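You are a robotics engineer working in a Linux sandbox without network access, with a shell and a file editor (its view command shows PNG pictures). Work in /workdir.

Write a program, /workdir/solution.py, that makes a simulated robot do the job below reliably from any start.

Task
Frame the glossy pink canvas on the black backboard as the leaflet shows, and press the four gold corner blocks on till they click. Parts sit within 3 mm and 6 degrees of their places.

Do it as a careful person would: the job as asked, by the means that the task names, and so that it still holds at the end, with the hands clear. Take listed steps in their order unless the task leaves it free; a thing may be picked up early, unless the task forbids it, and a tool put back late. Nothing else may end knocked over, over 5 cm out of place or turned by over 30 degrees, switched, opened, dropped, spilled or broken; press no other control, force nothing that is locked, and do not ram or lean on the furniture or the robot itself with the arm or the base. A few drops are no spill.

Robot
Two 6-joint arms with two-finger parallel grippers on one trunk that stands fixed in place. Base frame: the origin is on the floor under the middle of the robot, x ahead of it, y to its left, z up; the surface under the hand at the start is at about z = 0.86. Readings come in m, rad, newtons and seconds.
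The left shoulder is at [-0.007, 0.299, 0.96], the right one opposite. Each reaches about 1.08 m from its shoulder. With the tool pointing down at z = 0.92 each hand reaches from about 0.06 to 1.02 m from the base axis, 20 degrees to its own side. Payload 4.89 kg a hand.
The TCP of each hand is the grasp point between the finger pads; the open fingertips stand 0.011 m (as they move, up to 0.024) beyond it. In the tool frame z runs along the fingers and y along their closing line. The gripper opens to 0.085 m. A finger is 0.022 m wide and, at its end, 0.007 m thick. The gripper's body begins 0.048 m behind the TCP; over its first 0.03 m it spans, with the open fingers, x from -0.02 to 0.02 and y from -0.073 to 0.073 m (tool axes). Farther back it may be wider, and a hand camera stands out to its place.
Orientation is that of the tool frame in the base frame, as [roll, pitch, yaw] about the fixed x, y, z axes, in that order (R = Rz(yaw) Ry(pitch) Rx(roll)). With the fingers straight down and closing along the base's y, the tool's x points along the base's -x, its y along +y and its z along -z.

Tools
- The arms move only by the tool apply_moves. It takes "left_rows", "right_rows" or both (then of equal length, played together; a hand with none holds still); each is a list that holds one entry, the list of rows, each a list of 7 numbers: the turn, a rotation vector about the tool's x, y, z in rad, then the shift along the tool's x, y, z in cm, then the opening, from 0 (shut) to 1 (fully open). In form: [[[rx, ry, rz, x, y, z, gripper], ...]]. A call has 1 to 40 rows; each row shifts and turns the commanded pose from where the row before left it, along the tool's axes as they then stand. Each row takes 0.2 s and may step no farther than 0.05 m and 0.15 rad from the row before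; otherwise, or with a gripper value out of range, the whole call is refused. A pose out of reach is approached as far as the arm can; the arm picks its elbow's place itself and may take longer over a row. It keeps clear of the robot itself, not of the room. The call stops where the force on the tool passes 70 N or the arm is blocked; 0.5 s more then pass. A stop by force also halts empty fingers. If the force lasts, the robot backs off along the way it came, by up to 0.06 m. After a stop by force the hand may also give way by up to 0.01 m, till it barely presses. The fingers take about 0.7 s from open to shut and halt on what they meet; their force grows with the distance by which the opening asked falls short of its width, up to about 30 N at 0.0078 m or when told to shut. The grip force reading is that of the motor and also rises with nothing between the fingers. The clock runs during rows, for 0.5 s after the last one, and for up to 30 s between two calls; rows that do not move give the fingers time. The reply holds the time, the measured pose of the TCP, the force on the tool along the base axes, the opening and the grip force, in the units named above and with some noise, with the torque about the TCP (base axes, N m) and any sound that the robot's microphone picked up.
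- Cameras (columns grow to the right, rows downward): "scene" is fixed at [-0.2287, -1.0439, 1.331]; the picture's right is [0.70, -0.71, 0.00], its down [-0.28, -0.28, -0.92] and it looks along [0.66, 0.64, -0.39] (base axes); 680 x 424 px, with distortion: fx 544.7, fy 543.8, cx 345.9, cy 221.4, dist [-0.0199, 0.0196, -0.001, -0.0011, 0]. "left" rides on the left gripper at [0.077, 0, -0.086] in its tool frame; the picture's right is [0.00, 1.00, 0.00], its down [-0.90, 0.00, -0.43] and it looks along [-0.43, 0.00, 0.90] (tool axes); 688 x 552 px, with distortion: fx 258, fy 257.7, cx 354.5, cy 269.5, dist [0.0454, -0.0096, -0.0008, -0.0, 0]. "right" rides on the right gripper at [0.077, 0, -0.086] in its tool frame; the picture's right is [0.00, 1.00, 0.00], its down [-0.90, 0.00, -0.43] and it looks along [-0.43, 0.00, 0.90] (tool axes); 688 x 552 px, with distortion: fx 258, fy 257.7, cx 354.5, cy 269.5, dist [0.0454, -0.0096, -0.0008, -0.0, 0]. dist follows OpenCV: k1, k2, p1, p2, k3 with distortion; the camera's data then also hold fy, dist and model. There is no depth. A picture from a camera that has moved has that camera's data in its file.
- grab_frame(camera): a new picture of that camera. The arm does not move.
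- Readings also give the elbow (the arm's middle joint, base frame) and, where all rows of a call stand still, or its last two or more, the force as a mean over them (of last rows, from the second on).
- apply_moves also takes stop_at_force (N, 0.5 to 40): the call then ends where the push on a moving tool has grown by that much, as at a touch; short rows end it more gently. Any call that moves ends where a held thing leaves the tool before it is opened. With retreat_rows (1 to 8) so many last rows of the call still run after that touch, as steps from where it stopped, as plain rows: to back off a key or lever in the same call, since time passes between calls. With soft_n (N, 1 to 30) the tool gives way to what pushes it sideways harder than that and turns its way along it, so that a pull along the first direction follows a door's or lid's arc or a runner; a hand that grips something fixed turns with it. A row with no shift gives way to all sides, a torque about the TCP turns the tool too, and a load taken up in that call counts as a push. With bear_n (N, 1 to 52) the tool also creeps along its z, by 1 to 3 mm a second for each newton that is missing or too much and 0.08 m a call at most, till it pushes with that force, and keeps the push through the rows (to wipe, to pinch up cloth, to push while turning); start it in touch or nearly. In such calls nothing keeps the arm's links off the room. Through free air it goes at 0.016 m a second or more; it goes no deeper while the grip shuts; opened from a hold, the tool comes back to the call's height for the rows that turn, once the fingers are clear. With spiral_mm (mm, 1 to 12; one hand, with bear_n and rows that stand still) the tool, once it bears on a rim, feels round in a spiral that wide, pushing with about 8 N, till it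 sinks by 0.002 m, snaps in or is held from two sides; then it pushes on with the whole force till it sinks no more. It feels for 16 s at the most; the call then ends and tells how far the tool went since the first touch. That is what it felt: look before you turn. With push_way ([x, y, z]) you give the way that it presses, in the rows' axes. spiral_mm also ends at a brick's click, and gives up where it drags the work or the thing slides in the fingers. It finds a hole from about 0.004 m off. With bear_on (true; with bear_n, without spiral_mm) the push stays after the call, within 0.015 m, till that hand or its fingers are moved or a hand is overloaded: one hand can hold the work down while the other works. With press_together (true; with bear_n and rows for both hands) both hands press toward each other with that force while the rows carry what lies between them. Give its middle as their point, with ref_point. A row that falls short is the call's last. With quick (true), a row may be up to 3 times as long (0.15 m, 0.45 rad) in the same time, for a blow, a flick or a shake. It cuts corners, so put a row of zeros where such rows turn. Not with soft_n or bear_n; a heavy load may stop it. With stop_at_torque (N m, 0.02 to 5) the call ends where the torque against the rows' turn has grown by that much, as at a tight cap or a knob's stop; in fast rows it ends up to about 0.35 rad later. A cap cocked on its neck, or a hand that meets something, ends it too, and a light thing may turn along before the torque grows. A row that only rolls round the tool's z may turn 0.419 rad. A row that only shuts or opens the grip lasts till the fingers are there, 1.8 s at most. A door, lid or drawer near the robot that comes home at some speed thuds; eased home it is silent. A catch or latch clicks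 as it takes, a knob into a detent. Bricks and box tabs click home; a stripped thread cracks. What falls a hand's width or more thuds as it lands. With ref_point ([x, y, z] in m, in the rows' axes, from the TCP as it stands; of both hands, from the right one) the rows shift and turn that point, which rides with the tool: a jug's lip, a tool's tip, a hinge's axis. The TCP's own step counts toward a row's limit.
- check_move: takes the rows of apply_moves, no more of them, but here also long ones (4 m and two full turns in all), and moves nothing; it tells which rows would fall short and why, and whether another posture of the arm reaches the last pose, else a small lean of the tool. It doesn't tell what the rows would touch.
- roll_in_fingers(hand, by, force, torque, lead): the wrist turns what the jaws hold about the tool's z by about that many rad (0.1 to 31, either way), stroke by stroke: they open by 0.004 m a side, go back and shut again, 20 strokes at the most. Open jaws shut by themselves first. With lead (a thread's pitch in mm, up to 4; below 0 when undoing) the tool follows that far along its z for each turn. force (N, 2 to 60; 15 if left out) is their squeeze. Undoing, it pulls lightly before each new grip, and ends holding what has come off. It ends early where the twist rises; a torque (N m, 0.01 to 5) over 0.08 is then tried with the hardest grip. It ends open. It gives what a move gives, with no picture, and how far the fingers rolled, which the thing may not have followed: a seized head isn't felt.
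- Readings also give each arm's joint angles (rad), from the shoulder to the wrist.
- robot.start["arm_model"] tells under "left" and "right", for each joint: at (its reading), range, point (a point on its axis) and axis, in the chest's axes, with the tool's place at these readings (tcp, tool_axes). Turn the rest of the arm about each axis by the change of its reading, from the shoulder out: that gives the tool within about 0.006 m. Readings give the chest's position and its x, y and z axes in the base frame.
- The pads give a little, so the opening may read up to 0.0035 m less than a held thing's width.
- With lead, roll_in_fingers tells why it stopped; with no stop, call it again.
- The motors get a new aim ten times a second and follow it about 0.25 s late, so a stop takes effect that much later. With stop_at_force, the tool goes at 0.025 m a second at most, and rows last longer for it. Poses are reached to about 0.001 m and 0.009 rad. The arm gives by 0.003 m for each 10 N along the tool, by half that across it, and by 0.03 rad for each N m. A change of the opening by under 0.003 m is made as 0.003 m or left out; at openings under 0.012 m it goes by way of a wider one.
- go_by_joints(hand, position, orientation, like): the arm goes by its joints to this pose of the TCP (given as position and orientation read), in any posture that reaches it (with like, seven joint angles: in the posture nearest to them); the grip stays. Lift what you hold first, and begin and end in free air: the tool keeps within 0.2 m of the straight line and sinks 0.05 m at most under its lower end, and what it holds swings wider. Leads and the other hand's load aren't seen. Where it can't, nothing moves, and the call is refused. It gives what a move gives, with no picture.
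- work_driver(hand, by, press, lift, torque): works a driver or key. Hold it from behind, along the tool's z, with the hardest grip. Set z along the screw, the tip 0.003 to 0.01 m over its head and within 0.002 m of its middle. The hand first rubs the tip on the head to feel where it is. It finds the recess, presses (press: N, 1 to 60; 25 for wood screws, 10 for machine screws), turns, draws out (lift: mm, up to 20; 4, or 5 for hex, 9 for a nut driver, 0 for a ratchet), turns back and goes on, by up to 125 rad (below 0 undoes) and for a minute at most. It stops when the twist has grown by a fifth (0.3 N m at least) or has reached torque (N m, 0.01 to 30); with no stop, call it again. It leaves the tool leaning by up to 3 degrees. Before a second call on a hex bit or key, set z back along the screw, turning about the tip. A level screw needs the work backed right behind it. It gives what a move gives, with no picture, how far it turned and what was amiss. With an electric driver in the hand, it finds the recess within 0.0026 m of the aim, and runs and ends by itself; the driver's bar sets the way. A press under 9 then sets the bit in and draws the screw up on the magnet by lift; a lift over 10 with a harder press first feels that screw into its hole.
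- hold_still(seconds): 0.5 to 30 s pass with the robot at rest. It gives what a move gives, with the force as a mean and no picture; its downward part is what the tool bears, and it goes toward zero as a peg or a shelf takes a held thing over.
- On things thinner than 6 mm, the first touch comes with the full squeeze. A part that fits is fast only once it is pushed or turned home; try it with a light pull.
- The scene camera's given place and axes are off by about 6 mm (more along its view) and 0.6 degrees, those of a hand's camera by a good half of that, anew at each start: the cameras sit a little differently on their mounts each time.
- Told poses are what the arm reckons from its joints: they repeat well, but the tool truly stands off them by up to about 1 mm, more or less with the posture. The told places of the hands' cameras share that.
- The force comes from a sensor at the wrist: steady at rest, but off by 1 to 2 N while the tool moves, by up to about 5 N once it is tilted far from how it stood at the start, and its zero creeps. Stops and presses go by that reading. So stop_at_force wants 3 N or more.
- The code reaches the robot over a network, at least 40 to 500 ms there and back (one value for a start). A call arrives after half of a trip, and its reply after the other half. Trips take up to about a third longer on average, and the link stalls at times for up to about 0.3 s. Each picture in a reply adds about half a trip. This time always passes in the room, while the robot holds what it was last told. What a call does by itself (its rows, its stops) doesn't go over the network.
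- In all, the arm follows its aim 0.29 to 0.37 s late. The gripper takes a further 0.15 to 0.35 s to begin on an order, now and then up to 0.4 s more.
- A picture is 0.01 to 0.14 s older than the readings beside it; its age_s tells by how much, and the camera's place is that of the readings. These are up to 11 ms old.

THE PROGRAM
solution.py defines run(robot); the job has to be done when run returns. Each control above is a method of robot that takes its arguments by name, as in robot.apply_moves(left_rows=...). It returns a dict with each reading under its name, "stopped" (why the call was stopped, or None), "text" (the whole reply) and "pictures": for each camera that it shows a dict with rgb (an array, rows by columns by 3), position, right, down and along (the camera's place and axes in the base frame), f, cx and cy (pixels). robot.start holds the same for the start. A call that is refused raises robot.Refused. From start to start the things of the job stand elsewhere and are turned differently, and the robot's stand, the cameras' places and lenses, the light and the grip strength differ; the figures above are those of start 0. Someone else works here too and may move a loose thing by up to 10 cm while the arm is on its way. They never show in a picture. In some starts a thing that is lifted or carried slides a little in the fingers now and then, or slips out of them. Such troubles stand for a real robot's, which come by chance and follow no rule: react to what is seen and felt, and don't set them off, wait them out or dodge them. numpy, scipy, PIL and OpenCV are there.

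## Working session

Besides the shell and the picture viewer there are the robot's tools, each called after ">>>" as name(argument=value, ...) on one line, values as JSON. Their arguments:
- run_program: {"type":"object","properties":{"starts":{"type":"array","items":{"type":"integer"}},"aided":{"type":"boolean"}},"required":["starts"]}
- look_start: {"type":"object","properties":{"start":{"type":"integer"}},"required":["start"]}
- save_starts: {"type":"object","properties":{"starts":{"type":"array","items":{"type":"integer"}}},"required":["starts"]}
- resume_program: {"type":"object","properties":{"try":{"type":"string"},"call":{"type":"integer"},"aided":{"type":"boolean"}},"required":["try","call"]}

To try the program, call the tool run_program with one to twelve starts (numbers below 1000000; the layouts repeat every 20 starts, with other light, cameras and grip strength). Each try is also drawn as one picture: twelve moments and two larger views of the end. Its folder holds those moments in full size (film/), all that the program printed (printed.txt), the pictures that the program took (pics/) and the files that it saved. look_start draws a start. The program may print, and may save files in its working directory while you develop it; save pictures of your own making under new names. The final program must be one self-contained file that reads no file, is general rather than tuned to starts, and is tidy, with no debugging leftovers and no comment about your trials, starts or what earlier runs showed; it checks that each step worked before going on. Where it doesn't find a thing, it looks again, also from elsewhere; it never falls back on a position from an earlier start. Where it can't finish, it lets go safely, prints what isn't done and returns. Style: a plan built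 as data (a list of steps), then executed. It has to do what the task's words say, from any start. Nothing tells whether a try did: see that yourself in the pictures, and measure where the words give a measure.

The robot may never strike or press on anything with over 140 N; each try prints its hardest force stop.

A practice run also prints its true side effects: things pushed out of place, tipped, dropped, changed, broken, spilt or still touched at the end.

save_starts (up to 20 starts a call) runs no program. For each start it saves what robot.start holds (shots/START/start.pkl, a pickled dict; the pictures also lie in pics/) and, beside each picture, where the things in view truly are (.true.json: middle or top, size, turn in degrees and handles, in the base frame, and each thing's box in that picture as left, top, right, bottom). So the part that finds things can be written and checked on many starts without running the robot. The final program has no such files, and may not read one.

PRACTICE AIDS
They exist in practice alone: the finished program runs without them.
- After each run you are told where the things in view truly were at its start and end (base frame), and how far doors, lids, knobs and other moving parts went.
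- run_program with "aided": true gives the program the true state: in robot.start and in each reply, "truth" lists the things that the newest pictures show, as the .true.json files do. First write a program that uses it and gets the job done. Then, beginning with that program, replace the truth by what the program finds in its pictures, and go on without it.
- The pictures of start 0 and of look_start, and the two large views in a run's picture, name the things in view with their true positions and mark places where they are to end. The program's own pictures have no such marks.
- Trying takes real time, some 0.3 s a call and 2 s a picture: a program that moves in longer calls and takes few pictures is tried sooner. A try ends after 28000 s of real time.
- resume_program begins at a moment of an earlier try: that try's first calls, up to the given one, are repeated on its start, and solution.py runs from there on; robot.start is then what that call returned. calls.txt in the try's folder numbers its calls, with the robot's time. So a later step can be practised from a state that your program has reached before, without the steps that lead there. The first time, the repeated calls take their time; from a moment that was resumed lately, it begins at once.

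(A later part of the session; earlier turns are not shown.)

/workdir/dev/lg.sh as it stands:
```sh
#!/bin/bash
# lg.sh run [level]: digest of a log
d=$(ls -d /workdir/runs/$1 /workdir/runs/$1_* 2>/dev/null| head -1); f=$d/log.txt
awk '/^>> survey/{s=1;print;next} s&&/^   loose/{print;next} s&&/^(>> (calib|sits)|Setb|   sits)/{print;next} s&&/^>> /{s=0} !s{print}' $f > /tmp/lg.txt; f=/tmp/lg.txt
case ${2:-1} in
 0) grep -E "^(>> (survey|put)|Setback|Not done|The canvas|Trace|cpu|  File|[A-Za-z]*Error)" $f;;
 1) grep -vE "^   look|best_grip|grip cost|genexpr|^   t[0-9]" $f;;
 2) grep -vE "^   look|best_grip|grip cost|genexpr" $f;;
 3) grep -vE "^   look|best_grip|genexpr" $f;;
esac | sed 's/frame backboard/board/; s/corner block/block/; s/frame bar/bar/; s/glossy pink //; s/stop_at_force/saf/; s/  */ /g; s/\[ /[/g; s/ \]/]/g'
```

>>> run_program(starts=[21,23,24,26,27,28,29,31,33,37], aided=true)

```text
start 21: the program ran to its end; ended at 869 s after 433 calls; force stops 0; side effects: none; picture: runs/018_start21/film.png
truly, at the start (base frame, m): frame backboard middle [0.478, -0.006, 0.876], turned -88.0 degrees; glossy pink canvas middle [0.411, 0.213, 0.899], turned -97.0 degrees; frame bar middle [0.445, -0.155, 0.883], turned 4.0 degrees; frame bar middle [0.42, -0.206, 0.883], turned 1.0 degrees; frame bar middle [0.446, -0.242, 0.883], turned -1.0 degrees; frame bar middle [0.488, -0.283, 0.883], turned 1.0 degrees; corner block middle [0.481, 0.369, 0.873], turned 22.0 degrees; corner block middle [0.565, 0.296, 0.878], turned -4.0 degrees; corner block middle [0.676, 0.015, 0.873], turned 16.0 degrees; corner block middle [0.551, 0.19, 0.878], turned -2.0 degrees; corner block holder middle [0.54, 0.234, 0.87], turned -94.0 degrees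; stir stick middle [0.648, 0.327, 0.937], turned -35.0 degrees; dust pick middle [0.655, 0.18, 0.865], turned 94.0 degrees; stir stick middle [0.693, 0.347, 0.937], turned 82.0 degrees; stir stick middle [0.654, 0.376, 0.937], turned -157.0 degrees; stick pot middle [0.665, 0.35, 0.895], turned 90.0 degrees
truly, at the end (base frame, m): frame backboard middle [0.455, 0.009, 0.876], turned -86.0 degrees; glossy pink canvas middle [0.418, 0.209, 0.869], turned -95.0 degrees; frame bar middle [0.445, -0.155, 0.883], turned 4.0 degrees; frame bar middle [0.42, -0.206, 0.883], turned 1.0 degrees; frame bar middle [0.446, -0.242, 0.883], turned -1.0 degrees; frame bar middle [0.488, -0.283, 0.883], turned 1.0 degrees; corner block middle [0.488, 0.373, 0.873], turned 17.0 degrees; corner block middle [0.565, 0.296, 0.878], turned -4.0 degrees; corner block middle [0.676, 0.015, 0.873], turned 16.0 degrees; corner block middle [0.551, 0.19, 0.878], turned -2.0 degrees; framing leaflet middle [0.478, -0.567, 0.993], turned -103.0 degrees; painting block middle [0.4, 0.336, 0.875], turned -95.0 degrees; alcohol spray bottle trigger middle [0.67, 0.491, 1.04], turned to -0.0 degrees (shut 0.0, open 20.0); stir stick middle [0.654, 0.376, 0.937], turned -157.0 degrees; stir stick middle [0.648, 0.327, 0.937], turned -35.0 degrees; alcohol spray bottle middle [0.66, 0.52, 0.972], turned 110.0 degrees
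truly, parts that move: alcohol spray bottle trigger turns from 0 (shut) to 20 (open) degrees: -0 at the start, -0 to -0 on the way, -0 at the end; brush case lid turns from 0 (shut) to 105 (open) degrees: -0 at the start, -0 to -0 on the way, -0 at the end; heat gun switch slides from 0 (shut) to 12 (open) mm: 0 at the start, 0 to 0 on the way, 0 at the end
Setback while trying to lay the canvas on the riser: the canvas has slipped.
Setback while trying to lay the canvas on the riser: something is in the way beside the canvas.
Setback while trying to lay the canvas on the riser: something is in the way beside the canvas.
Setback while trying to lay the canvas on the riser: something is in the way beside the canvas.
Setback while trying to lay the canvas on the riser: something is in the way beside the canvas.
Setback while trying to lay the canvas on the riser: something is in the way beside the canvas.
Setback while trying to lay the canvas on the riser: something is in the way beside the canvas.
Setback while trying to lay the canvas on the riser: something is in the way beside the canvas.
Not done: lay the canvas on the riser; set the left bar; set the far bar; set the near bar; set the right bar; set the near right block; press the near right block; set the far right block; press the far right block; set the far left block; press the far left block; set the near left block; press the near left block; check the frame
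cpu 337 calls 433 looks 171

start 23: the program ran to its end; ended at 680 s after 423 calls; force stops 0; side effects: none; picture: runs/018_start23/film.png
truly, at the start (base frame, m): frame backboard middle [0.459, -0.148, 0.876], turned -87.0 degrees; glossy pink canvas middle [0.426, 0.057, 0.899], turned -88.0 degrees; frame bar middle [0.477, -0.294, 0.883], turned -5.0 degrees; frame bar middle [0.465, -0.343, 0.883], turned 2.0 degrees; frame bar middle [0.468, -0.389, 0.883], turned 6.0 degrees; frame bar middle [0.484, -0.446, 0.883], turned 4.0 degrees; corner block middle [0.62, -0.01, 0.873], turned 42.0 degrees; corner block middle [0.452, 0.167, 0.873], turned -29.0 degrees; corner block middle [0.594, -0.09, 0.873], turned 164.0 degrees; corner block middle [0.622, -0.223, 0.873], turned 89.0 degrees; painting block middle [0.426, 0.057, 0.875], turned -88.0 degrees; stir stick middle [0.648, 0.177, 0.937], turned -35.0 degrees; corner block holder middle [0.567, 0.09, 0.87], turned -90.0 degrees; stir stick middle [0.654, 0.226, 0.937], turned -157.0 degrees; stir stick middle [0.693, 0.197, 0.937], turned 82.0 degrees; dust pick middle [0.655, 0.03, 0.865], turned 94.0 degrees
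truly, at the end (base frame, m): frame backboard middle [0.459, -0.149, 0.876], turned -87.0 degrees; glossy pink canvas middle [0.46, -0.149, 0.892], turned -87.0 degrees; frame bar middle [0.455, -0.058, 0.892], turned 3.0 degrees; frame bar middle [0.369, -0.154, 0.892], turned 92.0 degrees; frame bar middle [0.55, -0.145, 0.892], turned -87.0 degrees; frame bar middle [0.463, -0.24, 0.892], turned 2.0 degrees; corner block middle [0.546, -0.054, 0.898], turned -177.0 degrees; corner block middle [0.373, -0.244, 0.898], turned 2.0 degrees; corner block middle [0.364, -0.062, 0.898], turned -88.0 degrees; corner block middle [0.554, -0.236, 0.898], turned 2.0 degrees; alcohol spray bottle trigger middle [0.67, 0.341, 1.04], turned to -0.0 degrees (shut 0.0, open 20.0); alcohol spray bottle middle [0.66, 0.37, 0.972], turned 110.0 degrees; framing leaflet middle [0.478, -0.732, 0.993], turned -104.0 degrees; stir stick middle [0.654, 0.226, 0.937], turned -157.0 degrees; stir stick middle [0.648, 0.177, 0.937], turned -35.0 degrees
truly, parts that move: alcohol spray bottle trigger turns from 0 (shut) to 20 (open) degrees: -0 at the start, -0 to -0 on the way, -0 at the end; brush case lid turns from 0 (shut) to 105 (open) degrees: -0 at the start, -0 to -0 on the way, -0 at the end; heat gun switch slides from 0 (shut) to 12 (open) mm: 0 at the start, 0 to 0 on the way, 0 at the end
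The canvas is framed and the four corner blocks have clicked.
cpu 110 calls 423 looks 117

start 24: the program ran to its end; ended at 667 s after 400 calls; force stops 0; side effects: none; picture: runs/018_start24/film.png
truly, at the start (base frame, m): frame backboard middle [0.405, -0.148, 0.876], turned -88.0 degrees; glossy pink canvas middle [0.388, 0.065, 0.899], turned -90.0 degrees; frame bar middle [0.45, -0.287, 0.883], turned 7.0 degrees; frame bar middle [0.454, -0.344, 0.883], turned -7.0 degrees; frame bar middle [0.456, -0.421, 0.883], turned 10.0 degrees; frame bar middle [0.402, -0.476, 0.883], turned 179.0 degrees; corner block middle [0.656, -0.022, 0.873], turned 80.0 degrees; corner block middle [0.414, 0.258, 0.873], turned -178.0 degrees; corner block middle [0.335, 0.215, 0.873], turned -164.0 degrees; corner block middle [0.58, -0.123, 0.873], turned -62.0 degrees; brush case lid middle [0.686, -0.497, 0.898], turned to -0.0 degrees (shut 0.0, open 105.0); painting block middle [0.388, 0.065, 0.875], turned -90.0 degrees; brush case middle [0.691, -0.496, 0.874], turned 109.0 degrees; corner block holder middle [0.517, 0.09, 0.87], turned -90.0 degrees; stir stick middle [0.598, 0.177, 0.937], turned -35.0 degrees; framing leaflet middle [0.428, -0.733, 0.993], turned -104.0 degrees
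truly, at the end (base frame, m): frame backboard middle [0.406, -0.147, 0.876], turned -88.0 degrees; glossy pink canvas middle [0.405, -0.148, 0.892], turned -88.0 degrees; frame bar middle [0.497, -0.144, 0.892], turned -88.0 degrees; frame bar middle [0.402, -0.057, 0.892], turned 2.0 degrees; frame bar middle [0.315, -0.151, 0.892], turned -88.0 degrees; frame bar middle [0.409, -0.238, 0.892], turned -178.0 degrees; corner block middle [0.311, -0.06, 0.898], turned -88.0 degrees; corner block middle [0.318, -0.242, 0.898], turned 92.0 degrees; corner block middle [0.5, -0.235, 0.898], turned -178.0 degrees; corner block middle [0.493, -0.053, 0.898], turned -177.0 degrees; alcohol spray bottle trigger middle [0.62, 0.341, 1.04], turned to -0.0 degrees (shut 0.0, open 20.0); alcohol spray bottle middle [0.61, 0.37, 0.972], turned 110.0 degrees; framing leaflet middle [0.428, -0.733, 0.993], turned -104.0 degrees; stir stick middle [0.643, 0.197, 0.937], turned 82.0 degrees; brush case lid middle [0.686, -0.497, 0.898], turned to -0.0 degrees (shut 0.0, open 105.0); stick pot middle [0.615, 0.2, 0.895], turned 90.0 degrees
truly, parts that move: brush case lid turns from 0 (shut) to 105 (open) degrees: -0 at the start, -0 to -0 on the way, -0 at the end; alcohol spray bottle trigger turns from 0 (shut) to 20 (open) degrees: -0 at the start, -0 to -0 on the way, -0 at the end; heat gun switch slides from 0 (shut) to 12 (open) mm: 0 at the start, 0 to 0 on the way, 0 at the end
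The canvas is framed and the four corner blocks have clicked.
cpu 107 calls 400 looks 118

start 26: the program ran to its end; ended at 964 s after 484 calls; force stops 0; side effects: none; picture: runs/018_start26/film.png
truly, at the start (base frame, m): frame backboard middle [0.5, -0.146, 0.876], turned -176.0 degrees; glossy pink canvas middle [0.463, 0.064, 0.899], turned -99.0 degrees; frame bar middle [0.52, -0.301, 0.883], turned 1.0 degrees; frame bar middle [0.494, -0.347, 0.883], turned 2.0 degrees; frame bar middle [0.49, -0.394, 0.883], turned 1.0 degrees; frame bar middle [0.565, -0.443, 0.883], turned 177.0 degrees; corner block middle [0.734, 0.118, 0.873], turned -3.0 degrees; corner block middle [0.458, 0.225, 0.873], turned 23.0 degrees; corner block middle [0.75, -0.003, 0.877], turned -123.0 degrees; corner block middle [0.695, -0.12, 0.873], turned -74.0 degrees; framing leaflet middle [0.526, -0.717, 0.993], turned -103.0 degrees; painting block middle [0.463, 0.064, 0.875], turned -99.0 degrees; brush case lid middle [0.786, -0.497, 0.898], turned to -0.0 degrees (shut 0.0, open 105.0); brush case middle [0.791, -0.496, 0.874], turned 109.0 degrees; corner block holder middle [0.617, 0.09, 0.87], turned -90.0 degrees; stir stick middle [0.698, 0.177, 0.937], turned -35.0 degrees
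truly, at the end (base frame, m): frame backboard middle [0.501, -0.146, 0.876], turned -176.0 degrees; glossy pink canvas middle [0.501, -0.146, 0.892], turned -86.0 degrees; frame bar middle [0.494, -0.055, 0.892], turned 4.0 degrees; frame bar middle [0.411, -0.153, 0.892], turned -86.0 degrees; frame bar middle [0.592, -0.139, 0.892], turned -86.0 degrees; frame bar middle [0.508, -0.237, 0.892], turned -176.0 degrees; corner block middle [0.404, -0.062, 0.898], turned 94.0 degrees; corner block middle [0.417, -0.243, 0.898], turned 95.0 degrees; corner block middle [0.599, -0.23, 0.898], turned -176.0 degrees; corner block middle [0.585, -0.048, 0.898], turned -176.0 degrees; framing leaflet middle [0.526, -0.717, 0.993], turned -103.0 degrees; alcohol spray bottle middle [0.71, 0.37, 0.972], turned 110.0 degrees
truly, parts that move: brush case lid turns from 0 (shut) to 105 (open) degrees: -0 at the start, -0 to -0 on the way, -0 at the end; alcohol spray bottle trigger turns from 0 (shut) to 20 (open) degrees: -0 at the start, -0 to -0 on the way, -0 at the end; heat gun switch slides from 0 (shut) to 12 (open) mm: 0 at the start, 0 to 0 on the way, 0 at the end
Setback while trying to set the left bar: stopped in row 5 (right hand): the held thing left the tool; the commanded pose is now the measured one.
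Setback while trying to set the left bar: stopped in row 5 (right hand): the held thing left the tool; the commanded pose is now the measured one.
Setback while trying to clear the hands: stopped in row 2 (right hand): the held thing left the tool; the commanded pose is now the measured one.
The canvas is framed and the four corner blocks have clicked.
cpu 162 calls 484 looks 157

start 27: the program ran to its end; ended at 898 s after 497 calls; force stops 0; side effects: none; picture: runs/018_start27/film.png
truly, at the start (base frame, m): frame backboard middle [0.447, -0.002, 0.876], turned -89.0 degrees; glossy pink canvas middle [0.413, 0.231, 0.899], turned -97.0 degrees; frame bar middle [0.437, -0.155, 0.883], turned 0.0 degrees; frame bar middle [0.455, -0.195, 0.883], turned 0.0 degrees; frame bar middle [0.436, -0.244, 0.883], turned 5.0 degrees; frame bar middle [0.482, -0.296, 0.883], turned -5.0 degrees; corner block middle [0.415, 0.386, 0.873], turned 176.0 degrees; corner block middle [0.591, 0.433, 0.873], turned 51.0 degrees; corner block middle [0.682, 0.051, 0.873], turned -124.0 degrees; corner block middle [0.642, -0.051, 0.873], turned -170.0 degrees; stir stick middle [0.648, 0.327, 0.937], turned -35.0 degrees; corner block holder middle [0.567, 0.24, 0.87], turned -90.0 degrees; painting block middle [0.413, 0.231, 0.875], turned -97.0 degrees; dust pick middle [0.655, 0.18, 0.865], turned 94.0 degrees; brush case lid middle [0.736, -0.347, 0.898], turned to -0.0 degrees (shut 0.0, open 105.0); stir stick middle [0.654, 0.376, 0.937], turned -157.0 degrees
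truly, at the end (base frame, m): frame backboard middle [0.446, -0.002, 0.876], turned -89.0 degrees; glossy pink canvas middle [0.446, -0.002, 0.892], turned -89.0 degrees; frame bar middle [0.537, -0.001, 0.892], turned -90.0 degrees; frame bar middle [0.356, -0.002, 0.892], turned -89.0 degrees; frame bar middle [0.445, 0.089, 0.892], turned 0.0 degrees; frame bar middle [0.447, -0.092, 0.892], turned 1.0 degrees; corner block middle [0.356, -0.094, 0.898], turned 90.0 degrees; corner block middle [0.354, 0.088, 0.898], turned 1.0 degrees; corner block middle [0.536, 0.09, 0.898], turned 0.0 degrees; corner block middle [0.538, -0.092, 0.898], turned 0.0 degrees; framing leaflet middle [0.47, -0.554, 0.993], turned -103.0 degrees; alcohol spray bottle trigger middle [0.67, 0.491, 1.04], turned to -0.0 degrees (shut 0.0, open 20.0); painting block middle [0.413, 0.231, 0.875], turned -97.0 degrees; stir stick middle [0.654, 0.376, 0.937], turned -157.0 degrees; stir stick middle [0.648, 0.327, 0.937], turned -35.0 degrees; alcohol spray bottle middle [0.66, 0.52, 0.972], turned 110.0 degrees
truly, parts that move: brush case lid turns from 0 (shut) to 105 (open) degrees: -0 at the start, -0 to -0 on the way, -0 at the end; alcohol spray bottle trigger turns from 0 (shut) to 20 (open) degrees: -0 at the start, -0 to -0 on the way, -0 at the end; heat gun switch slides from 0 (shut) to 12 (open) mm: 0 at the start, 0 to 0 on the way, 0 at the end
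Setback while trying to set the left bar: stopped in row 5 (right hand): the held thing left the tool; the commanded pose is now the measured one.
Setback while trying to set the near left block: the fingers did not close on the corner block.
The canvas is framed and the four corner blocks have clicked.
cpu 170 calls 497 looks 163

start 28: the program ran to its end; ended at 837 s after 451 calls; force stops 0; side effects: none; picture: runs/018_start28/film.png
truly, at the start (base frame, m): frame backboard middle [0.407, 0.014, 0.876], turned 1.0 degrees; glossy pink canvas middle [0.377, 0.23, 0.899], turned -94.0 degrees; frame bar middle [0.601, -0.016, 0.883], turned -90.0 degrees; frame bar middle [0.428, -0.206, 0.883], turned 12.0 degrees; frame bar middle [0.397, -0.145, 0.883], turned 178.0 degrees; frame bar middle [0.396, -0.279, 0.883], turned 12.0 degrees; corner block middle [0.618, 0.172, 0.879], turned -144.0 degrees; corner block middle [0.53, 0.396, 0.873], turned -47.0 degrees; corner block middle [0.631, 0.238, 0.879], turned -158.0 degrees; corner block middle [0.515, 0.342, 0.878], turned 102.0 degrees; stir stick middle [0.598, 0.327, 0.937], turned -35.0 degrees; stir stick middle [0.604, 0.376, 0.937], turned -157.0 degrees; alcohol spray bottle trigger middle [0.62, 0.491, 1.04], turned to -0.0 degrees (shut 0.0, open 20.0); stir stick middle [0.643, 0.347, 0.937], turned 82.0 degrees; corner block holder middle [0.517, 0.24, 0.87], turned -90.0 degrees; stick pot middle [0.615, 0.35, 0.895], turned 90.0 degrees
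truly, at the end (base frame, m): frame backboard middle [0.407, 0.014, 0.876], turned 1.0 degrees; glossy pink canvas middle [0.407, 0.015, 0.892], turned -89.0 degrees; frame bar middle [0.406, 0.105, 0.892], turned -179.0 degrees; frame bar middle [0.498, 0.015, 0.892], turned -89.0 degrees; frame bar middle [0.317, 0.012, 0.892], turned -89.0 degrees; frame bar middle [0.408, -0.077, 0.892], turned 1.0 degrees; corner block middle [0.318, -0.079, 0.898], turned 1.0 degrees; corner block middle [0.315, 0.103, 0.898], turned 1.0 degrees; corner block middle [0.5, -0.075, 0.898], turned 91.0 degrees; corner block middle [0.497, 0.106, 0.898], turned -90.0 degrees; framing leaflet middle [0.419, -0.58, 0.993], turned -104.0 degrees; alcohol spray bottle trigger middle [0.62, 0.491, 1.04], turned to -0.0 degrees (shut 0.0, open 20.0); stir stick middle [0.604, 0.376, 0.937], turned -157.0 degrees; stir stick middle [0.598, 0.327, 0.937], turned -35.0 degrees; alcohol spray bottle middle [0.61, 0.52, 0.972], turned 110.0 degrees; painting block middle [0.377, 0.23, 0.875], turned -94.0 degrees
truly, parts that move: alcohol spray bottle trigger turns from 0 (shut) to 20 (open) degrees: -0 at the start, -0 to -0 on the way, -0 at the end; brush case lid turns from 0 (shut) to 105 (open) degrees: -0 at the start, -0 to -0 on the way, -0 at the end; heat gun switch slides from 0 (shut) to 12 (open) mm: 0 at the start, 0 to 0 on the way, 0 at the end
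The canvas is framed and the four corner blocks have clicked.
cpu 163 calls 451 looks 119

start 29: the program ran to its end; ended at 773 s after 472 calls; force stops 0; side effects: none; picture: runs/018_start29/film.png
truly, at the start (base frame, m): frame backboard middle [0.45, -0.04, 0.876], turned -95.0 degrees; glossy pink canvas middle [0.446, 0.18, 0.899], turned -93.0 degrees; frame bar middle [0.481, -0.198, 0.883], turned 6.0 degrees; frame bar middle [0.44, -0.254, 0.883], turned 1.0 degrees; frame bar middle [0.449, -0.297, 0.883], turned -1.0 degrees; frame bar middle [0.425, -0.34, 0.883], turned 1.0 degrees; corner block middle [0.704, 0.03, 0.873], turned -41.0 degrees; corner block middle [0.632, 0.164, 0.879], turned -176.0 degrees; corner block middle [0.453, 0.375, 0.873], turned 75.0 degrees; corner block middle [0.638, -0.055, 0.873], turned 65.0 degrees; brush case lid middle [0.736, -0.397, 0.898], turned to -0.0 degrees (shut 0.0, open 105.0); stir stick middle [0.648, 0.277, 0.937], turned -35.0 degrees; alcohol spray bottle trigger middle [0.67, 0.441, 1.04], turned to -0.0 degrees (shut 0.0, open 20.0); stir stick middle [0.654, 0.326, 0.937], turned -157.0 degrees; brush case middle [0.742, -0.396, 0.874], turned 109.0 degrees; stir stick middle [0.693, 0.297, 0.937], turned 82.0 degrees
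truly, at the end (base frame, m): frame backboard middle [0.45, -0.041, 0.876], turned -95.0 degrees; glossy pink canvas middle [0.45, -0.04, 0.892], turned -95.0 degrees; frame bar middle [0.541, -0.048, 0.892], turned 86.0 degrees; frame bar middle [0.458, 0.05, 0.892], turned -5.0 degrees; frame bar middle [0.443, -0.131, 0.892], turned -4.0 degrees; frame bar middle [0.36, -0.034, 0.892], turned 86.0 degrees; corner block middle [0.367, 0.057, 0.898], turned 85.0 degrees; corner block middle [0.534, -0.139, 0.898], turned 175.0 degrees; corner block middle [0.352, -0.124, 0.898], turned 85.0 degrees; corner block middle [0.548, 0.043, 0.898], turned 176.0 degrees; framing leaflet middle [0.466, -0.632, 0.993], turned -104.0 degrees; painting block middle [0.446, 0.18, 0.875], turned -93.0 degrees; stick pot middle [0.665, 0.3, 0.895], turned 90.0 degrees; corner block holder middle [0.567, 0.19, 0.87], turned -90.0 degrees
truly, parts that move: brush case lid turns from 0 (shut) to 105 (open) degrees: -0 at the start, -0 to -0 on the way, -0 at the end; alcohol spray bottle trigger turns from 0 (shut) to 20 (open) degrees: -0 at the start, -0 to -0 on the way, -0 at the end; heat gun switch slides from 0 (shut) to 12 (open) mm: 0 at the start, 0 to 0 on the way, 0 at the end
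Setback while trying to find the parts: the backboard is not where it was.
Setback while trying to find the parts: the backboard is not where it was.
The canvas is framed and the four corner blocks have clicked.
cpu 102 calls 472 looks 163

start 31: the program ran to its end; ended at 937 s after 438 calls; force stops 0; side effects: none; picture: runs/018_start31/film.png
truly, at the start (base frame, m): frame backboard middle [0.554, -0.065, 0.876], turned -91.0 degrees; glossy pink canvas middle [0.545, 0.146, 0.899], turned -80.0 degrees; frame bar middle [0.59, -0.203, 0.883], turned -4.0 degrees; frame bar middle [0.518, -0.245, 0.883], turned 179.0 degrees; frame bar middle [0.53, -0.296, 0.883], turned -3.0 degrees; frame bar middle [0.586, -0.368, 0.883], turned -2.0 degrees; corner block middle [0.596, 0.401, 0.873], turned 153.0 degrees; corner block middle [0.759, 0.02, 0.873], turned 60.0 degrees; corner block middle [0.466, 0.33, 0.873], turned -179.0 degrees; corner block middle [0.715, 0.096, 0.873], turned 144.0 degrees; alcohol spray bottle trigger middle [0.77, 0.441, 1.04], turned to -0.0 degrees (shut 0.0, open 20.0); stir stick middle [0.748, 0.277, 0.937], turned -35.0 degrees; stir stick middle [0.754, 0.326, 0.937], turned -157.0 degrees; stir stick middle [0.793, 0.297, 0.937], turned 82.0 degrees; alcohol spray bottle middle [0.76, 0.47, 0.972], turned 110.0 degrees; stick pot middle [0.765, 0.3, 0.895], turned 90.0 degrees
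truly, at the end (base frame, m): frame backboard middle [0.554, -0.065, 0.876], turned -91.0 degrees; glossy pink canvas middle [0.554, -0.065, 0.892], turned -91.0 degrees; frame bar middle [0.463, -0.063, 0.892], turned 89.0 degrees; frame bar middle [0.645, -0.067, 0.892], turned -91.0 degrees; frame bar middle [0.556, 0.027, 0.892], turned -1.0 degrees; frame bar middle [0.552, -0.156, 0.892], turned -1.0 degrees; corner block middle [0.643, -0.158, 0.898], turned 179.0 degrees; corner block middle [0.647, 0.024, 0.898], turned -1.0 degrees; corner block middle [0.461, -0.154, 0.898], turned 89.0 degrees; corner block middle [0.465, 0.028, 0.898], turned 89.0 degrees; framing leaflet middle [0.567, -0.628, 0.993], turned -105.0 degrees; alcohol spray bottle trigger middle [0.77, 0.441, 1.04], turned to -0.0 degrees (shut 0.0, open 20.0); painting block middle [0.545, 0.146, 0.875], turned -80.0 degrees
truly, parts that move: alcohol spray bottle trigger turns from 0 (shut) to 20 (open) degrees: -0 at the start, -0 to -0 on the way, -0 at the end; brush case lid turns from 0 (shut) to 105 (open) degrees: -0 at the start, -0 to -0 on the way, -0 at the end; heat gun switch slides from 0 (shut) to 12 (open) mm: 0 at the start, 0 to 0 on the way, 0 at the end
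Setback while trying to set the near left block: the corner block does not sit in its place.
The canvas is framed and the four corner blocks have clicked.
cpu 150 calls 438 looks 137

start 33: the program ran to its end; ended at 946 s after 481 calls; force stops 0; side effects: none; picture: runs/018_start33/film.png
truly, at the start (base frame, m): frame backboard middle [0.521, -0.111, 0.876], turned 179.0 degrees; glossy pink canvas middle [0.349, 0.121, 0.899], turned -82.0 degrees; frame bar middle [0.405, -0.245, 0.883], turned 0.0 degrees; frame bar middle [0.54, -0.331, 0.883], turned -85.0 degrees; frame bar middle [0.415, -0.363, 0.883], turned 55.0 degrees; frame bar middle [0.302, -0.111, 0.883], turned 85.0 degrees; corner block middle [0.423, 0.238, 0.873], turned -97.0 degrees; corner block middle [0.491, 0.178, 0.881], turned -12.0 degrees; corner block middle [0.584, 0.099, 0.873], turned 92.0 degrees; corner block middle [0.349, -0.096, 0.873], turned -174.0 degrees; stir stick middle [0.598, 0.227, 0.937], turned -35.0 degrees; stir stick middle [0.643, 0.247, 0.937], turned 82.0 degrees; dust pick middle [0.602, 0.119, 0.865], turned 99.0 degrees; corner block holder middle [0.488, 0.114, 0.87], turned -91.0 degrees; stir stick middle [0.604, 0.276, 0.937], turned -157.0 degrees; stick pot middle [0.615, 0.25, 0.895], turned 90.0 degrees
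truly, at the end (base frame, m): frame backboard middle [0.521, -0.111, 0.876], turned 179.0 degrees; glossy pink canvas middle [0.522, -0.111, 0.892], turned -91.0 degrees; frame bar middle [0.523, -0.02, 0.892], turned -1.0 degrees; frame bar middle [0.561, -0.329, 0.869], turned -85.0 degrees; frame bar middle [0.612, -0.112, 0.892], turned 89.0 degrees; frame bar middle [0.43, -0.11, 0.892], turned 89.0 degrees; corner block middle [0.423, 0.238, 0.873], turned -97.0 degrees; corner block middle [0.491, 0.178, 0.881], turned -12.0 degrees; corner block middle [0.584, 0.099, 0.873], turned 92.0 degrees; corner block middle [0.349, -0.096, 0.873], turned -174.0 degrees; alcohol spray bottle trigger middle [0.62, 0.391, 1.04], turned to -0.0 degrees (shut 0.0, open 20.0); alcohol spray bottle middle [0.61, 0.42, 0.972], turned 110.0 degrees; framing leaflet middle [0.428, -0.683, 0.993], turned -104.0 degrees; stir stick middle [0.604, 0.276, 0.937], turned -157.0 degrees; stir stick middle [0.598, 0.227, 0.937], turned -35.0 degrees; stir stick middle [0.643, 0.247, 0.937], turned 82.0 degrees
truly, parts that move: alcohol spray bottle trigger turns from 0 (shut) to 20 (open) degrees: -0 at the start, -0 to -0 on the way, -0 at the end; brush case lid turns from 0 (shut) to 105 (open) degrees: -0 at the start, -0 to -0 on the way, -0 at the end; heat gun switch slides from 0 (shut) to 12 (open) mm: 0 at the start, 0 to 0 on the way, 0 at the end
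Setback while trying to set the right bar: stopped in row 5 (right hand): the held thing left the tool; the commanded pose is now the measured one.
Setback while trying to set the right bar: the fingers did not close on the bar.
Setback while trying to set the right bar: something is in the way at the bar.
Setback while trying to set the right bar: something is in the way at the bar.
Setback while trying to set the right bar: something is in the way at the bar.
Setback while trying to set the right bar: something is in the way at the bar.
Setback while trying to set the right bar: something is in the way at the bar.
Setback while trying to set the right bar: something is in the way at the bar.
Not done: set the right bar; set the near right block; press the near right block; set the far right block; press the far right block; set the far left block; press the far left block; set the near left block; press the near left block; check the frame
cpu 337 calls 481 looks 204

start 37: the program ran to its end; ended at 798 s after 460 calls; force stops 0; side effects: none; picture: runs/018_start37/film.png
truly, at the start (base frame, m): frame backboard middle [0.43, -0.011, 0.876], turned -5.0 degrees; glossy pink canvas middle [0.345, 0.217, 0.899], turned -91.0 degrees; frame bar middle [0.405, -0.145, 0.883], turned 0.0 degrees; frame bar middle [0.393, -0.195, 0.883], turned -6.0 degrees; frame bar middle [0.415, -0.245, 0.883], turned 0.0 degrees; frame bar middle [0.394, -0.296, 0.883], turned -8.0 degrees; corner block middle [0.671, 0.12, 0.873], turned -83.0 degrees; corner block middle [0.396, 0.361, 0.873], turned -163.0 degrees; corner block middle [0.412, 0.434, 0.873], turned 166.0 degrees; corner block middle [0.484, 0.318, 0.877], turned 176.0 degrees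; stir stick middle [0.598, 0.327, 0.937], turned -35.0 degrees; stir stick middle [0.604, 0.376, 0.937], turned -157.0 degrees; stir stick middle [0.643, 0.347, 0.937], turned 82.0 degrees; corner block holder middle [0.509, 0.222, 0.87], turned -94.0 degrees; dust pick middle [0.605, 0.18, 0.865], turned 94.0 degrees; stick pot middle [0.615, 0.35, 0.895], turned 90.0 degrees
truly, at the end (base frame, m): frame backboard middle [0.43, -0.01, 0.876], turned -5.0 degrees; glossy pink canvas middle [0.431, -0.011, 0.892], turned -95.0 degrees; frame bar middle [0.34, -0.003, 0.892], turned 85.0 degrees; frame bar middle [0.521, -0.018, 0.892], turned 86.0 degrees; frame bar middle [0.438, 0.08, 0.892], turned -5.0 degrees; frame bar middle [0.423, -0.101, 0.892], turned -5.0 degrees; corner block middle [0.347, 0.088, 0.898], turned 86.0 degrees; corner block middle [0.332, -0.094, 0.898], turned 85.0 degrees; corner block middle [0.514, -0.108, 0.898], turned 176.0 degrees; corner block middle [0.529, 0.073, 0.898], turned -4.0 degrees; framing leaflet middle [0.416, -0.573, 0.993], turned -104.0 degrees; alcohol spray bottle trigger middle [0.62, 0.491, 1.04], turned to -0.0 degrees (shut 0.0, open 20.0); stir stick middle [0.604, 0.376, 0.937], turned -157.0 degrees; stir stick middle [0.598, 0.327, 0.937], turned -35.0 degrees; alcohol spray bottle middle [0.61, 0.52, 0.972], turned 110.0 degrees; painting block middle [0.345, 0.217, 0.875], turned -91.0 degrees
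truly, parts that move: alcohol spray bottle trigger turns from 0 (shut) to 20 (open) degrees: -0 at the start, -0 to -0 on the way, -0 at the end; brush case lid turns from 0 (shut) to 105 (open) degrees: -0 at the start, -0 to -0 on the way, -0 at the end; heat gun switch slides from 0 (shut) to 12 (open) mm: 0 at the start, 0 to 0 on the way, 0 at the end
Setback while trying to set the near bar: stopped in row 5 (right hand): the held thing left the tool; the commanded pose is now the measured one.
The canvas is framed and the four corner blocks have clicked.
cpu 145 calls 460 looks 137
```

```bash
cd /workdir/dev; ./lg.sh 018_start21 2 | head -90 | cut -c1-230
```

```text
>> free_hands t0 call 0
 t3 c1 l [360.2 419.9 1179.9] e[0.2 -0.1 -0.1] F[0.4, -0.4, 0.0] op 85.3
 t5 c2 r [359.1 -419.2 1180.] e[-0.9 0.8 0.] F[0.7, 0.9, 1.0] op 85.3
>> survey t5 call 2
>> calibrate t34 call 30
 loose canvas [411.3 211.5 890.3] rpy[-0.1 -0.4 83.4] err [0.3 -1.6 0.3] T -97.0 0
 loose bar [420.3 -207.2 860.1] rpy[-0. -0. 0.6] err [0.3 -1.2 0.1] T 1.0 0
 loose bar [446.4 -243.3 860.1] rpy[-0.3 0.1 -0.9] err [0.5 -1.2 0.1] T -1.0 0
 loose bar [488.3 -283.5 860.1] rpy[0.5 -0.1 0.5] err [0.3 -0.7 0.1] T 1.0 0
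 loose bar [445.7 -155.9 860.7] rpy[0.2 0.2 4.4] err [0.8 -1. 0.7] T 4.0 0
 loose block [506.1 377.8 870.1] rpy[-17.6 82.9 -175.2] err [-1. -2. 0.5] T 22.0 84
 loose block [539.6 283.8 880.9] rpy[150. 84.2 173.] err [0.7 -1.1 0.4] T -4.0 95
 loose block [523.7 188.9 878.4] rpy[50.9 88.4 50.] err [1.2 -1.6 0.9] T -2.0 90
 loose block [702.6 22.1 871.5] rpy[-12.2 84.2 -175.6] err [-0.6 -1. 1.3] T 16.0 84
 loose holder [540.4 232. 860.1] rpy[-0.1 -0. 86.] err [0.4 -2. 0.1] T -94.0 0
 loose painting block [411.3 211.5 860.] rpy[0. 0. 83.4] 
>> lay_canvas t77 call 46
 t104 c48 l [422.7 312. 988.4] e[-0. 0.9 -0.1] F[0.4, -1.1, 0.6] op 45.2
 t113 c53 r [399.5 111. 987.] e[-0.3 -0.5 -0.1] F[-0.4, 1.1, 1.4] op 45.2
 L located canvas [25, 26] 0.81 n198 [411.6 212.1 890.2] rpy[0.1 -0. -6.6] moved 0.7 0.3 err [0.6 -0.9 0.2] T -97.0 0
 F sight_board board [25, 26] 0.92 n257 [478. -6.4 860.5] rpy[-0.2 0. 1.5] err [0. -0.4 0.5] T -88.0 0
 t114 c56 l [421.8 305.5 952.5] e[-0.5 -0.4 -0.3] F[0.7, -1.2, 0.5] op 45.2 r [400.7 118.6 952.9] e[-0.1 0.4 0.4] F[0.4, 1.1, 1.2] op 45.2
 t118 c57 l [422.3 306.7 918.] e[-0. 0.8 0.2] F[0.2, -0.8, 0.6] op 45.2 r [400.4 118.2 917.1] e[-0.4 -0. -0.4] F[-0.8, 0.8, 1.1] op 45.2 saf
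 t119 c58 l [422.3 306.7 918.2] e[0. 0. 0.2] F[0.2, -0.9, 0.7] op 45.2 r [400.5 118.2 917.3] e[0.1 0. 0.2] F[-0.8, 0.8, 1.2] op 45.2
 t120 c59 l [422. 303.8 918.] e[-0. 0.4 0.2] F[0.5, -0.4, 0.4] op 45.2 r [401.4 120.5 917.3] e[0.3 -0.2 -0.2] F[-0.7, 0.5, 0.8] op 45.2
 t122 c60 l [422. 301.2 917.8] e[0.2 0.3 0.] F[0.7, 2.2, 2.0] op 45.5 r [400.8 123.2 917.3] e[-0.6 -0. -0.2] F[-0.4, -0.4, 2.4] op 45.2
 t123 c61 l [421.1 299.2 918.1] e[-0.5 -0.2 0.3] F[0.6, 1.8, 0.7] op 45.2 r [401.9 123.9 917.1] e[0.4 -0.8 -0.4] F[-1.5, -1.9, 2.7] op 45.2
 t125 c62 l [421.4 298.7 917.6] e[-0.1 0.3 -0.2] F[0.0, 3.5, 1.9] op 45.5 r [401.2 125.2 917.6] e[-0.4 -0.5 0.1] F[0.0, -3.0, 1.5] op 45.2
 t128 c63 l [421.6 298.3 946.7] e[0.1 -0.1 -0.9] F[0.2, 3.3, -0.7] op 45.2 r [401.7 125.5 945.7] e[0.1 -0.2 -1.6] F[-0.4, -3.5, -0.3] op 45.2
 t132 c64 l [436.1 242.7 948.] e[0.6 0.5 0.4] F[0.8, 3.4, -0.5] op 45.5 r [421.9 68.9 948.3] e[-0.1 -0. 0.9] F[-1.2, -2.6, 0.5] op 45.2
 t136 c65 l [449.9 186.6 947.5] e[0.3 0.7 -0.] F[0.7, 4.4, -0.5] op 45.2 r [442.8 13.1 947.2] e[0.5 0.9 -0.2] F[-1.5, -3.2, 0.3] op 45.2
 t141 c66 l [463.6 129.5 948.] e[-0. 0. 0.5] F[0.3, 4.1, -0.4] op 45.2 r [462.3 -44.4 946.4] e[-0.4 -0. -1.1] F[-0.8, -2.9, 0.3] op 45.2
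 t145 c67 l [475.3 80.6 947.6] e[-0.5 0.1 0.2] F[-0.1, 3.7, -0.1] op 45.2 r [481.1 -94. 946.9] e[0.8 -0.7 -0.6] F[-1.1, -2.6, 1.6] op 45.2
 t146 c68 l [476.2 80.3 947.1] e[0.4 0.5 -0.3] F[0.2, 4.8, 0.0] op 45.2 r [480.2 -93.2 947.8] e[-0.1 -0.6 0.3] F[-0.6, -4.5, 0.7] op 45.2
 t148 c71 l [475.6 80. 947.3] e[-0.2 0.2 -0.1] F[0.3, 5.5, 0.1] op 45.2 r [480.7 -92.7 947.3] e[0.4 -0.1 -0.2] F[-0.3, -5.3, 1.0] op 45.2
 t150 c72 l [475.6 80. 947.4] e[-0.2 -0.4 -0.] F[0.3, 5.5, 0.1] op 45.2 r [480.5 -93. 947.7] e[0.2 0.3 0.2] F[-0.2, -4.9, 0.5] op 45.2
 t154 c73 l [462.7 136.6 947.7] e[1. -0.4 0.2] F[0.6, 4.6, -0.1] op 45.2 r [459.2 -36.6 948.] e[-0.8 0.2 0.5] F[-0.8, -4.8, 1.5] op 45.2
 t158 c74 l [447.9 192.8 946.6] e[0.2 -0.6 -0.9] F[0.2, 3.1, -0.8] op 45.2 r [441. 19.5 947.8] e[1.4 -0.3 0.4] F[2.0, -4.7, 2.1] op 45.5
 t163 c75 l [433.8 250. 947.3] e[0.2 0.3 -0.3] F[0.4, 3.5, -0.9] op 45.2 r [418.6 77.2 948.5] e[-0.7 0.7 1.1] F[1.8, -4.4, 2.8] op 45.5
 t167 c76 l [422.1 298.3 948.5] e[0.6 -0.1 0.9] F[1.0, 2.1, -0.3] op 45.2 r [400.4 124.6 946.2] e[-1.3 -1.1 -1.1] F[-0.3, -3.0, 1.5] op 45.2
 t168 c77 l [422.2 298.1 947.6] e[0.8 0.6 -0.] F[1.6, 5.3, 0.5] op 45.5 r [401.8 126.8 947.] e[0. 0.1 -0.3] F[-1.1, -5.0, 0.6] op 45.2
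 t170 c78 l [420.8 297.8 947.8] e[-0.6 -0.4 0.2] F[1.1, 4.3, -0.1] op 45.2 r [401.1 125.8 947.8] e[-0.6 -0.1 0.5] F[-0.8, -4.7, 1.0] op 45.2
 t172 c79 l [421.2 298.2 917.7] e[-0.2 -0. -0.1] F[1.0, 4.4, 0.6] op 45.2 r [402.1 126.3 917.4] e[0.4 0.4 -0.1] F[-1.9, -4.6, 0.2] op 45.2 saf
 t173 c80 l [422.7 306.8 917.9] e[0.4 -1. 0.2] F[0.4, -1.0, 0.3] op 45.2 r [401.3 118.8 918.1] e[0.3 2.1 0.7] F[-0.3, 1.5, 0.9] op 45.2
 t175 c81 l [422.9 307.1 987.8] e[0.2 0.3 -0.1] F[0.2, -0.7, -0.1] op 45.2 r [400.9 118.1 988.2] e[-0.4 -0.7 0.1] F[-0.3, 0.9, 1.0] op 45.2
Setback while trying to lay the canvas on the riser: the canvas has slipped.
>> free_hands t175 call 81
 t177 c82 l [423.9 318. 1037.] e[-0.4 0.1 0.4] F[0.3, -0.8, 0.0] op 45.2
 t182 c84 l [360. 420.4 1179.5] e[0. 0.4 -0.5] F[0.1, -0.5, -0.5] op 45.2
 t183 c85 r [400.2 106.1 1036.7] e[0.7 -0.7 -0.2] F[-0.7, 1.3, 0.1] op 45.2
 t192 c90 r [360. -419.3 1181.] e[-0. 0.7 1.] F[0.1, 0.6, 0.9] op 45.2
>> survey t192 call 90
>> sits [0. 0. 22.5] rpy[0. 0. 0.] t245 call 132
 sits False
 loose canvas [418.8 208.4 860.5] rpy[-0.3 0.1 85.3] err [0.8 -0.6 0.5] T -95.0 0
 loose bar [420.1 -207.3 860.2] rpy[-0.2 -0.1 0.6] err [0. -1.2 0.2] T 1.0 0
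 loose bar [446.1 -243. 860.4] rpy[-0. -0.3 -0.6] err [0. -1. 0.4] T -1.0 0
 loose bar [487.9 -283.3 860.2] rpy[0.4 -0.1 0.3] err [-0.1 -0.5 0.2] T 1.0 0
 loose bar [445.5 -155.8 860.4] rpy[-0. -0.3 4.5] err [0.4 -0.7 0.4] T 4.0 0
 loose block [514.9 379.8 870.7] rpy[-16.7 84.2 179.7] err [-0.4 -1.2 0.5] T 17.0 84
 loose block [523.2 189.2 878.8] rpy[104.5 88.3 103.3] err [0.7 -1.4 0.6] T -2.0 90
 loose block [539.5 284. 882.4] rpy[-167.6 84.2 -144.7] err [0.6 -0.9 1.6] T -4.0 95
 loose block [702.3 22. 870.8] rpy[-9.3 84.7 -172.7] err [-0.9 -1.2 0.4] T 16.0 84
 loose holder [540.6 232.6 860.2] rpy[0. -0. 86.] err [0.6 -1.4 0.2] T -94.0 0
 loose painting block [418.8 208.4 860.] rpy[0. 0. 85.3] err [18.8 -127.6 0.] T -95.0 0
>> lay_canvas t245 call 132
 t279 c134 l [427.2 307.5 958.6] e[0.2 -1. 0.9] F[0.3, -0.6, 0.6] op 45.2
 t282 c137 r [410.2 107.4 958.9] e[-0.2 -0.9 0.7] F[-0.5, 1.5, 1.1] op 45.2
 L located canvas [50, 51] 0.62 n190 [418.4 208. 860.2] rpy[-0.1 -0.3 -4.9] moved 0.6 0.1 err [0.3 -1. 0.2] T -95.0 0
 F sight_board board [50, 51] 0.88 n249 [455.6 8.2 860.5] rpy[0. 0.1 4.2] err [0.6 -0.8 0.5] T -86.0 0
 t284 c140 l [426.4 302.4 923.] e[0.2 0.2 0.2] F[0.2, -0.7, 0.8] op 45.2 r [410. 114.2 922.8] e[-0.2 0.2 -0.4] F[-0.8, 1.2, 1.1] op 45.2
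 t285 c141 l [426.2 302.4 915.1] e[-0. 0.2 27.3] F[0.1, -0.4, 1.2] op 45.2 r [410.1 114.4 915.5] e[-0.1 0.4 27.3] F[-0.4, 1.3, 1.4] op 45.2 saf stopped in row 5 
Setback while trying to lay the canvas on the riser: something is in the way beside the canvas.
>> free_hands t285 call 141
 t287 c142 l [426.9 313.7 963.6] e[-0.1 0.3 -0.3] F[0.2, -1.2, 0.1] op 45.2
 t292 c144 l [360.9 419.2 1180.5] e[0.9 -0.8 0.5] F[-0.4, -0.6, -0.2] op 45.2
 t294 c145 r [409.2 104.2 964.9] e[0.3 0.4 0.6] F[-0.5, 0.9, 0.5] op 45.2
 t302 c149 r [360.9 -420.4 1178.6] e[0.9 -0.4 -1.4] F[0.0, 0.3, 1.0] op 45.2
>> survey t302 call 149
 loose canvas [418.6 209.4 868.4] rpy[-1.1 -5.4 85.5] err [0.4 -0.4 8.4] T -95.0 0
 loose bar [420.1 -207.1 860.2] rpy[-0. 0.1 0.6] err [0.1 -1.1 0.2] T 1.0 0
 loose bar [446.3 -243.1 860.2] rpy[-0.1 -0. -0.9] err [0.3 -1.1 0.2] T -1.0 0
 loose bar [488.2 -284. 860.3] rpy[0. -0.2 0.4] err [0.1 -1. 0.3] T 1.0 0
 loose bar [445.6 -156.2 861.] rpy[-0.2 0.1 4.4] err [0.7 -1.1 1.] T 4.0 0
 loose block [539.6 284.1 880.8] rpy[148.2 84.1 170.7] err [0.8 -1. 0.3] T -4.0 95
 loose block [515.2 379. 874.3] rpy[58.4 83.2 -105.1] err [-0.1 -2. 3.] T 17.0 84
 loose block [523.7 188.6 878.3] rpy[110.2 89.3 109.1] err [1.2 -1.9 0.2] T -2.0 90
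 loose block [702.6 21. 871.2] rpy[-1.3 84.4 -165.5] err [-0.7 -1.7 0.9] T 16.0 84
 loose holder [540.6 232.1 860.] rpy[-0. -0. 86.] 
 loose painting block [418.6 209.4 860.] rpy[0. 0. 85.5] 
```

View /workdir/runs/018_start21/film.png

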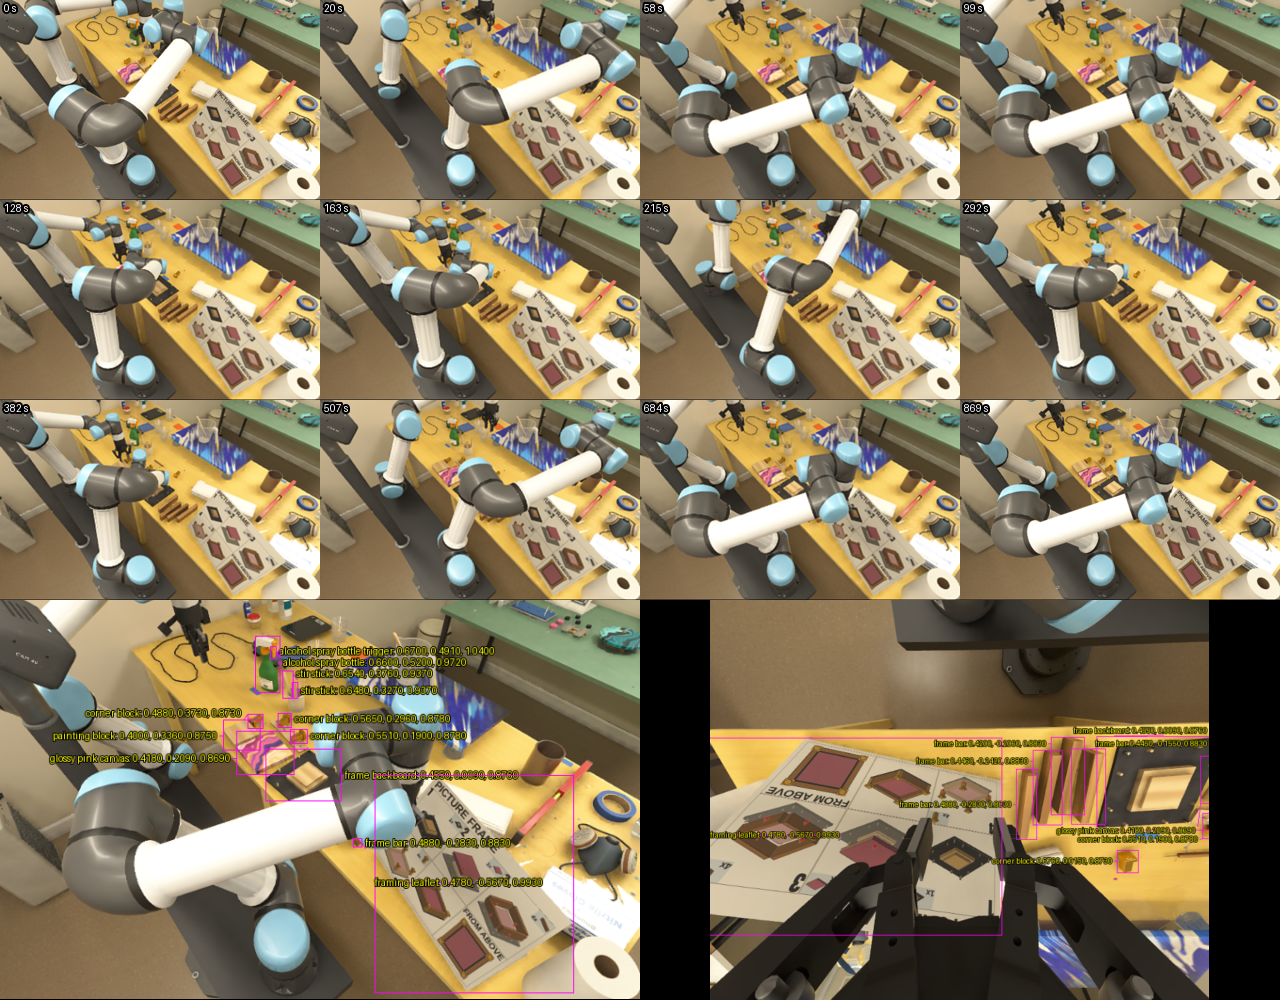

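```bash
cd /workdir/runs/018_start21; ls pics | sed -n 1,6p; grep -n "look 2[5-9]\|look 3[01]" log.txt; grep -n " F <genexpr>" log.txt | head -14 | cut -c1-200; ls pics | grep -E "^0(5[0-9]|6[0-9]|7[0-9]).*png"; cat ../../dev/mont.py | head -30
```

```text
000_left.json
000_left.png
000_right.json
000_right.png
000_scene.json
000_scene.png
103:   look 25 left call 54
104:   look 26 right call 55
120:   look 27 left call 69
121:   look 28 right call 70
147:   look 29 left call 92
148:   look 30 right call 93
150:   look 31 left call 95
33:  F <genexpr> frame backboard [8, 11, 6, 1, 10] 0.69 n1552 [481.3  -8.7 851.5] rpy[-0.1 -0.   1.8] err [ 3.3 -2.7 -8.5] T -88.0 0
34:  F <genexpr> frame backboard [8, 11, 6, 1, 10] 0.27 n1544 [481.8 -58.8 859.6] rpy[-0.2  0.8  1.5] err [  4.  -52.7  -0.4] T -88.0 0
35:  F <genexpr> frame backboard [8, 11, 6, 1, 10] 0.28 n1419 [428.5  -5.9 859. ] rpy[0.3 0.2 0.5] err [-49.4   0.   -1. ] T -88.0 0
122:  F <genexpr> None [27, 28] 0.13 n65 [478.   -7.8 919.5] rpy[0.1 0.5 1.9] err [-1.  -1.9 10.5] T -89.0 22
123:  F <genexpr> None [27, 28] 0.12 n65 [478.1  -7.1 919.1] rpy[0.2 0.3 2. ] err [-0.9 -1.1 10.1] T -89.0 22
124:  F <genexpr> None [27, 28] 0.13 n63 [477.5  -6.8 918.8] rpy[0.1 0.5 1.8] err [-1.4 -0.9  9.8] T -89.0 22
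125:  F <genexpr> None [27, 28] 0.15 n63 [478.   -6.8 918.1] rpy[0.2 0.5 1.7] err [-0.9 -0.8  9.1] T -89.0 22
126:  F <genexpr> None [27, 28] 0.16 n62 [478.   -6.6 917.2] rpy[0.2 0.5 1.7] err [-0.9 -0.7  8.2] T -89.0 22
127:  F <genexpr> None [27, 28] 0.12 n59 [478.   -4.1 919.4] rpy[-0.5  0.4  1.8] err [-1.   2.  10.4] T -89.0 22
174:  F <genexpr> frame backboard [46, 41, 36, 39, 34] 0.90 n1250 [455.7   8.3 860.3] rpy[-0.1 -0.2  4.2] err [ 0.6 -0.7  0.3] T -86.0 0
175:  F <genexpr> frame backboard [46, 36, 41, 39, 44] 0.42 n1138 [459.2 -41.2 859.3] rpy[ 0.7 -0.2  4.1] err [  4.1 -50.4  -0.7] T -86.0 0
176:  F <genexpr> frame backboard [46, 41, 36, 39, 44] 0.40 n1398 [508.3  12.2 860.6] rpy[-0.2  0.   4.2] err [53.3  3.3  0.6] T -86.0 0
177:  F <genexpr> frame backboard [39, 37, 29, 31, 36] 0.19 n1538 [416.9 206.5 859.1] rpy[ 0.  -0.1 -3.9] err [-38.1 197.5  -0.9] T -86.0 0
178:  F <genexpr> frame backboard [44, 46, 42, 38, 36] 0.15 n1467 [ 690.  -224.9  860.1] rpy[-0.1 -0.  17.9] err [ 235.  -233.9    0.1] T -86.0 0
051_right.png
053_right.png
056_right.png
069_left.png
070_right.png
import sys,cv2,numpy as np
# mont.py out cols scale x0 y0 x1 y1 files...
out=sys.argv[1]; cols=int(sys.argv[2]); sc=float(sys.argv[3]); x0,y0,x1,y1=map(int,sys.argv[4:8])
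ims=[]
for f in sys.argv[8:]:
    i=cv2.imread(f); i=cv2.copyMakeBorder(i,0,max(0,y1-i.shape[0]),0,max(0,x1-i.shape[1]),0)
    i=cv2.resize(i[y0:y1,x0:x1],None,fx=sc,fy=sc,interpolation=cv2.INTER_CUBIC if sc>1 else cv2.INTER_AREA)
    cv2.putText(i,f.split('/')[-1][:-4],(3,14),0,0.5,(255,0,0),1); ims.append(i)
while len(ims)%cols: ims.append(ims[0]*0)
cv2.imwrite(out,np.vstack([np.hstack(ims[i:i+cols]) for i in range(0,len(ims),cols)]))
```

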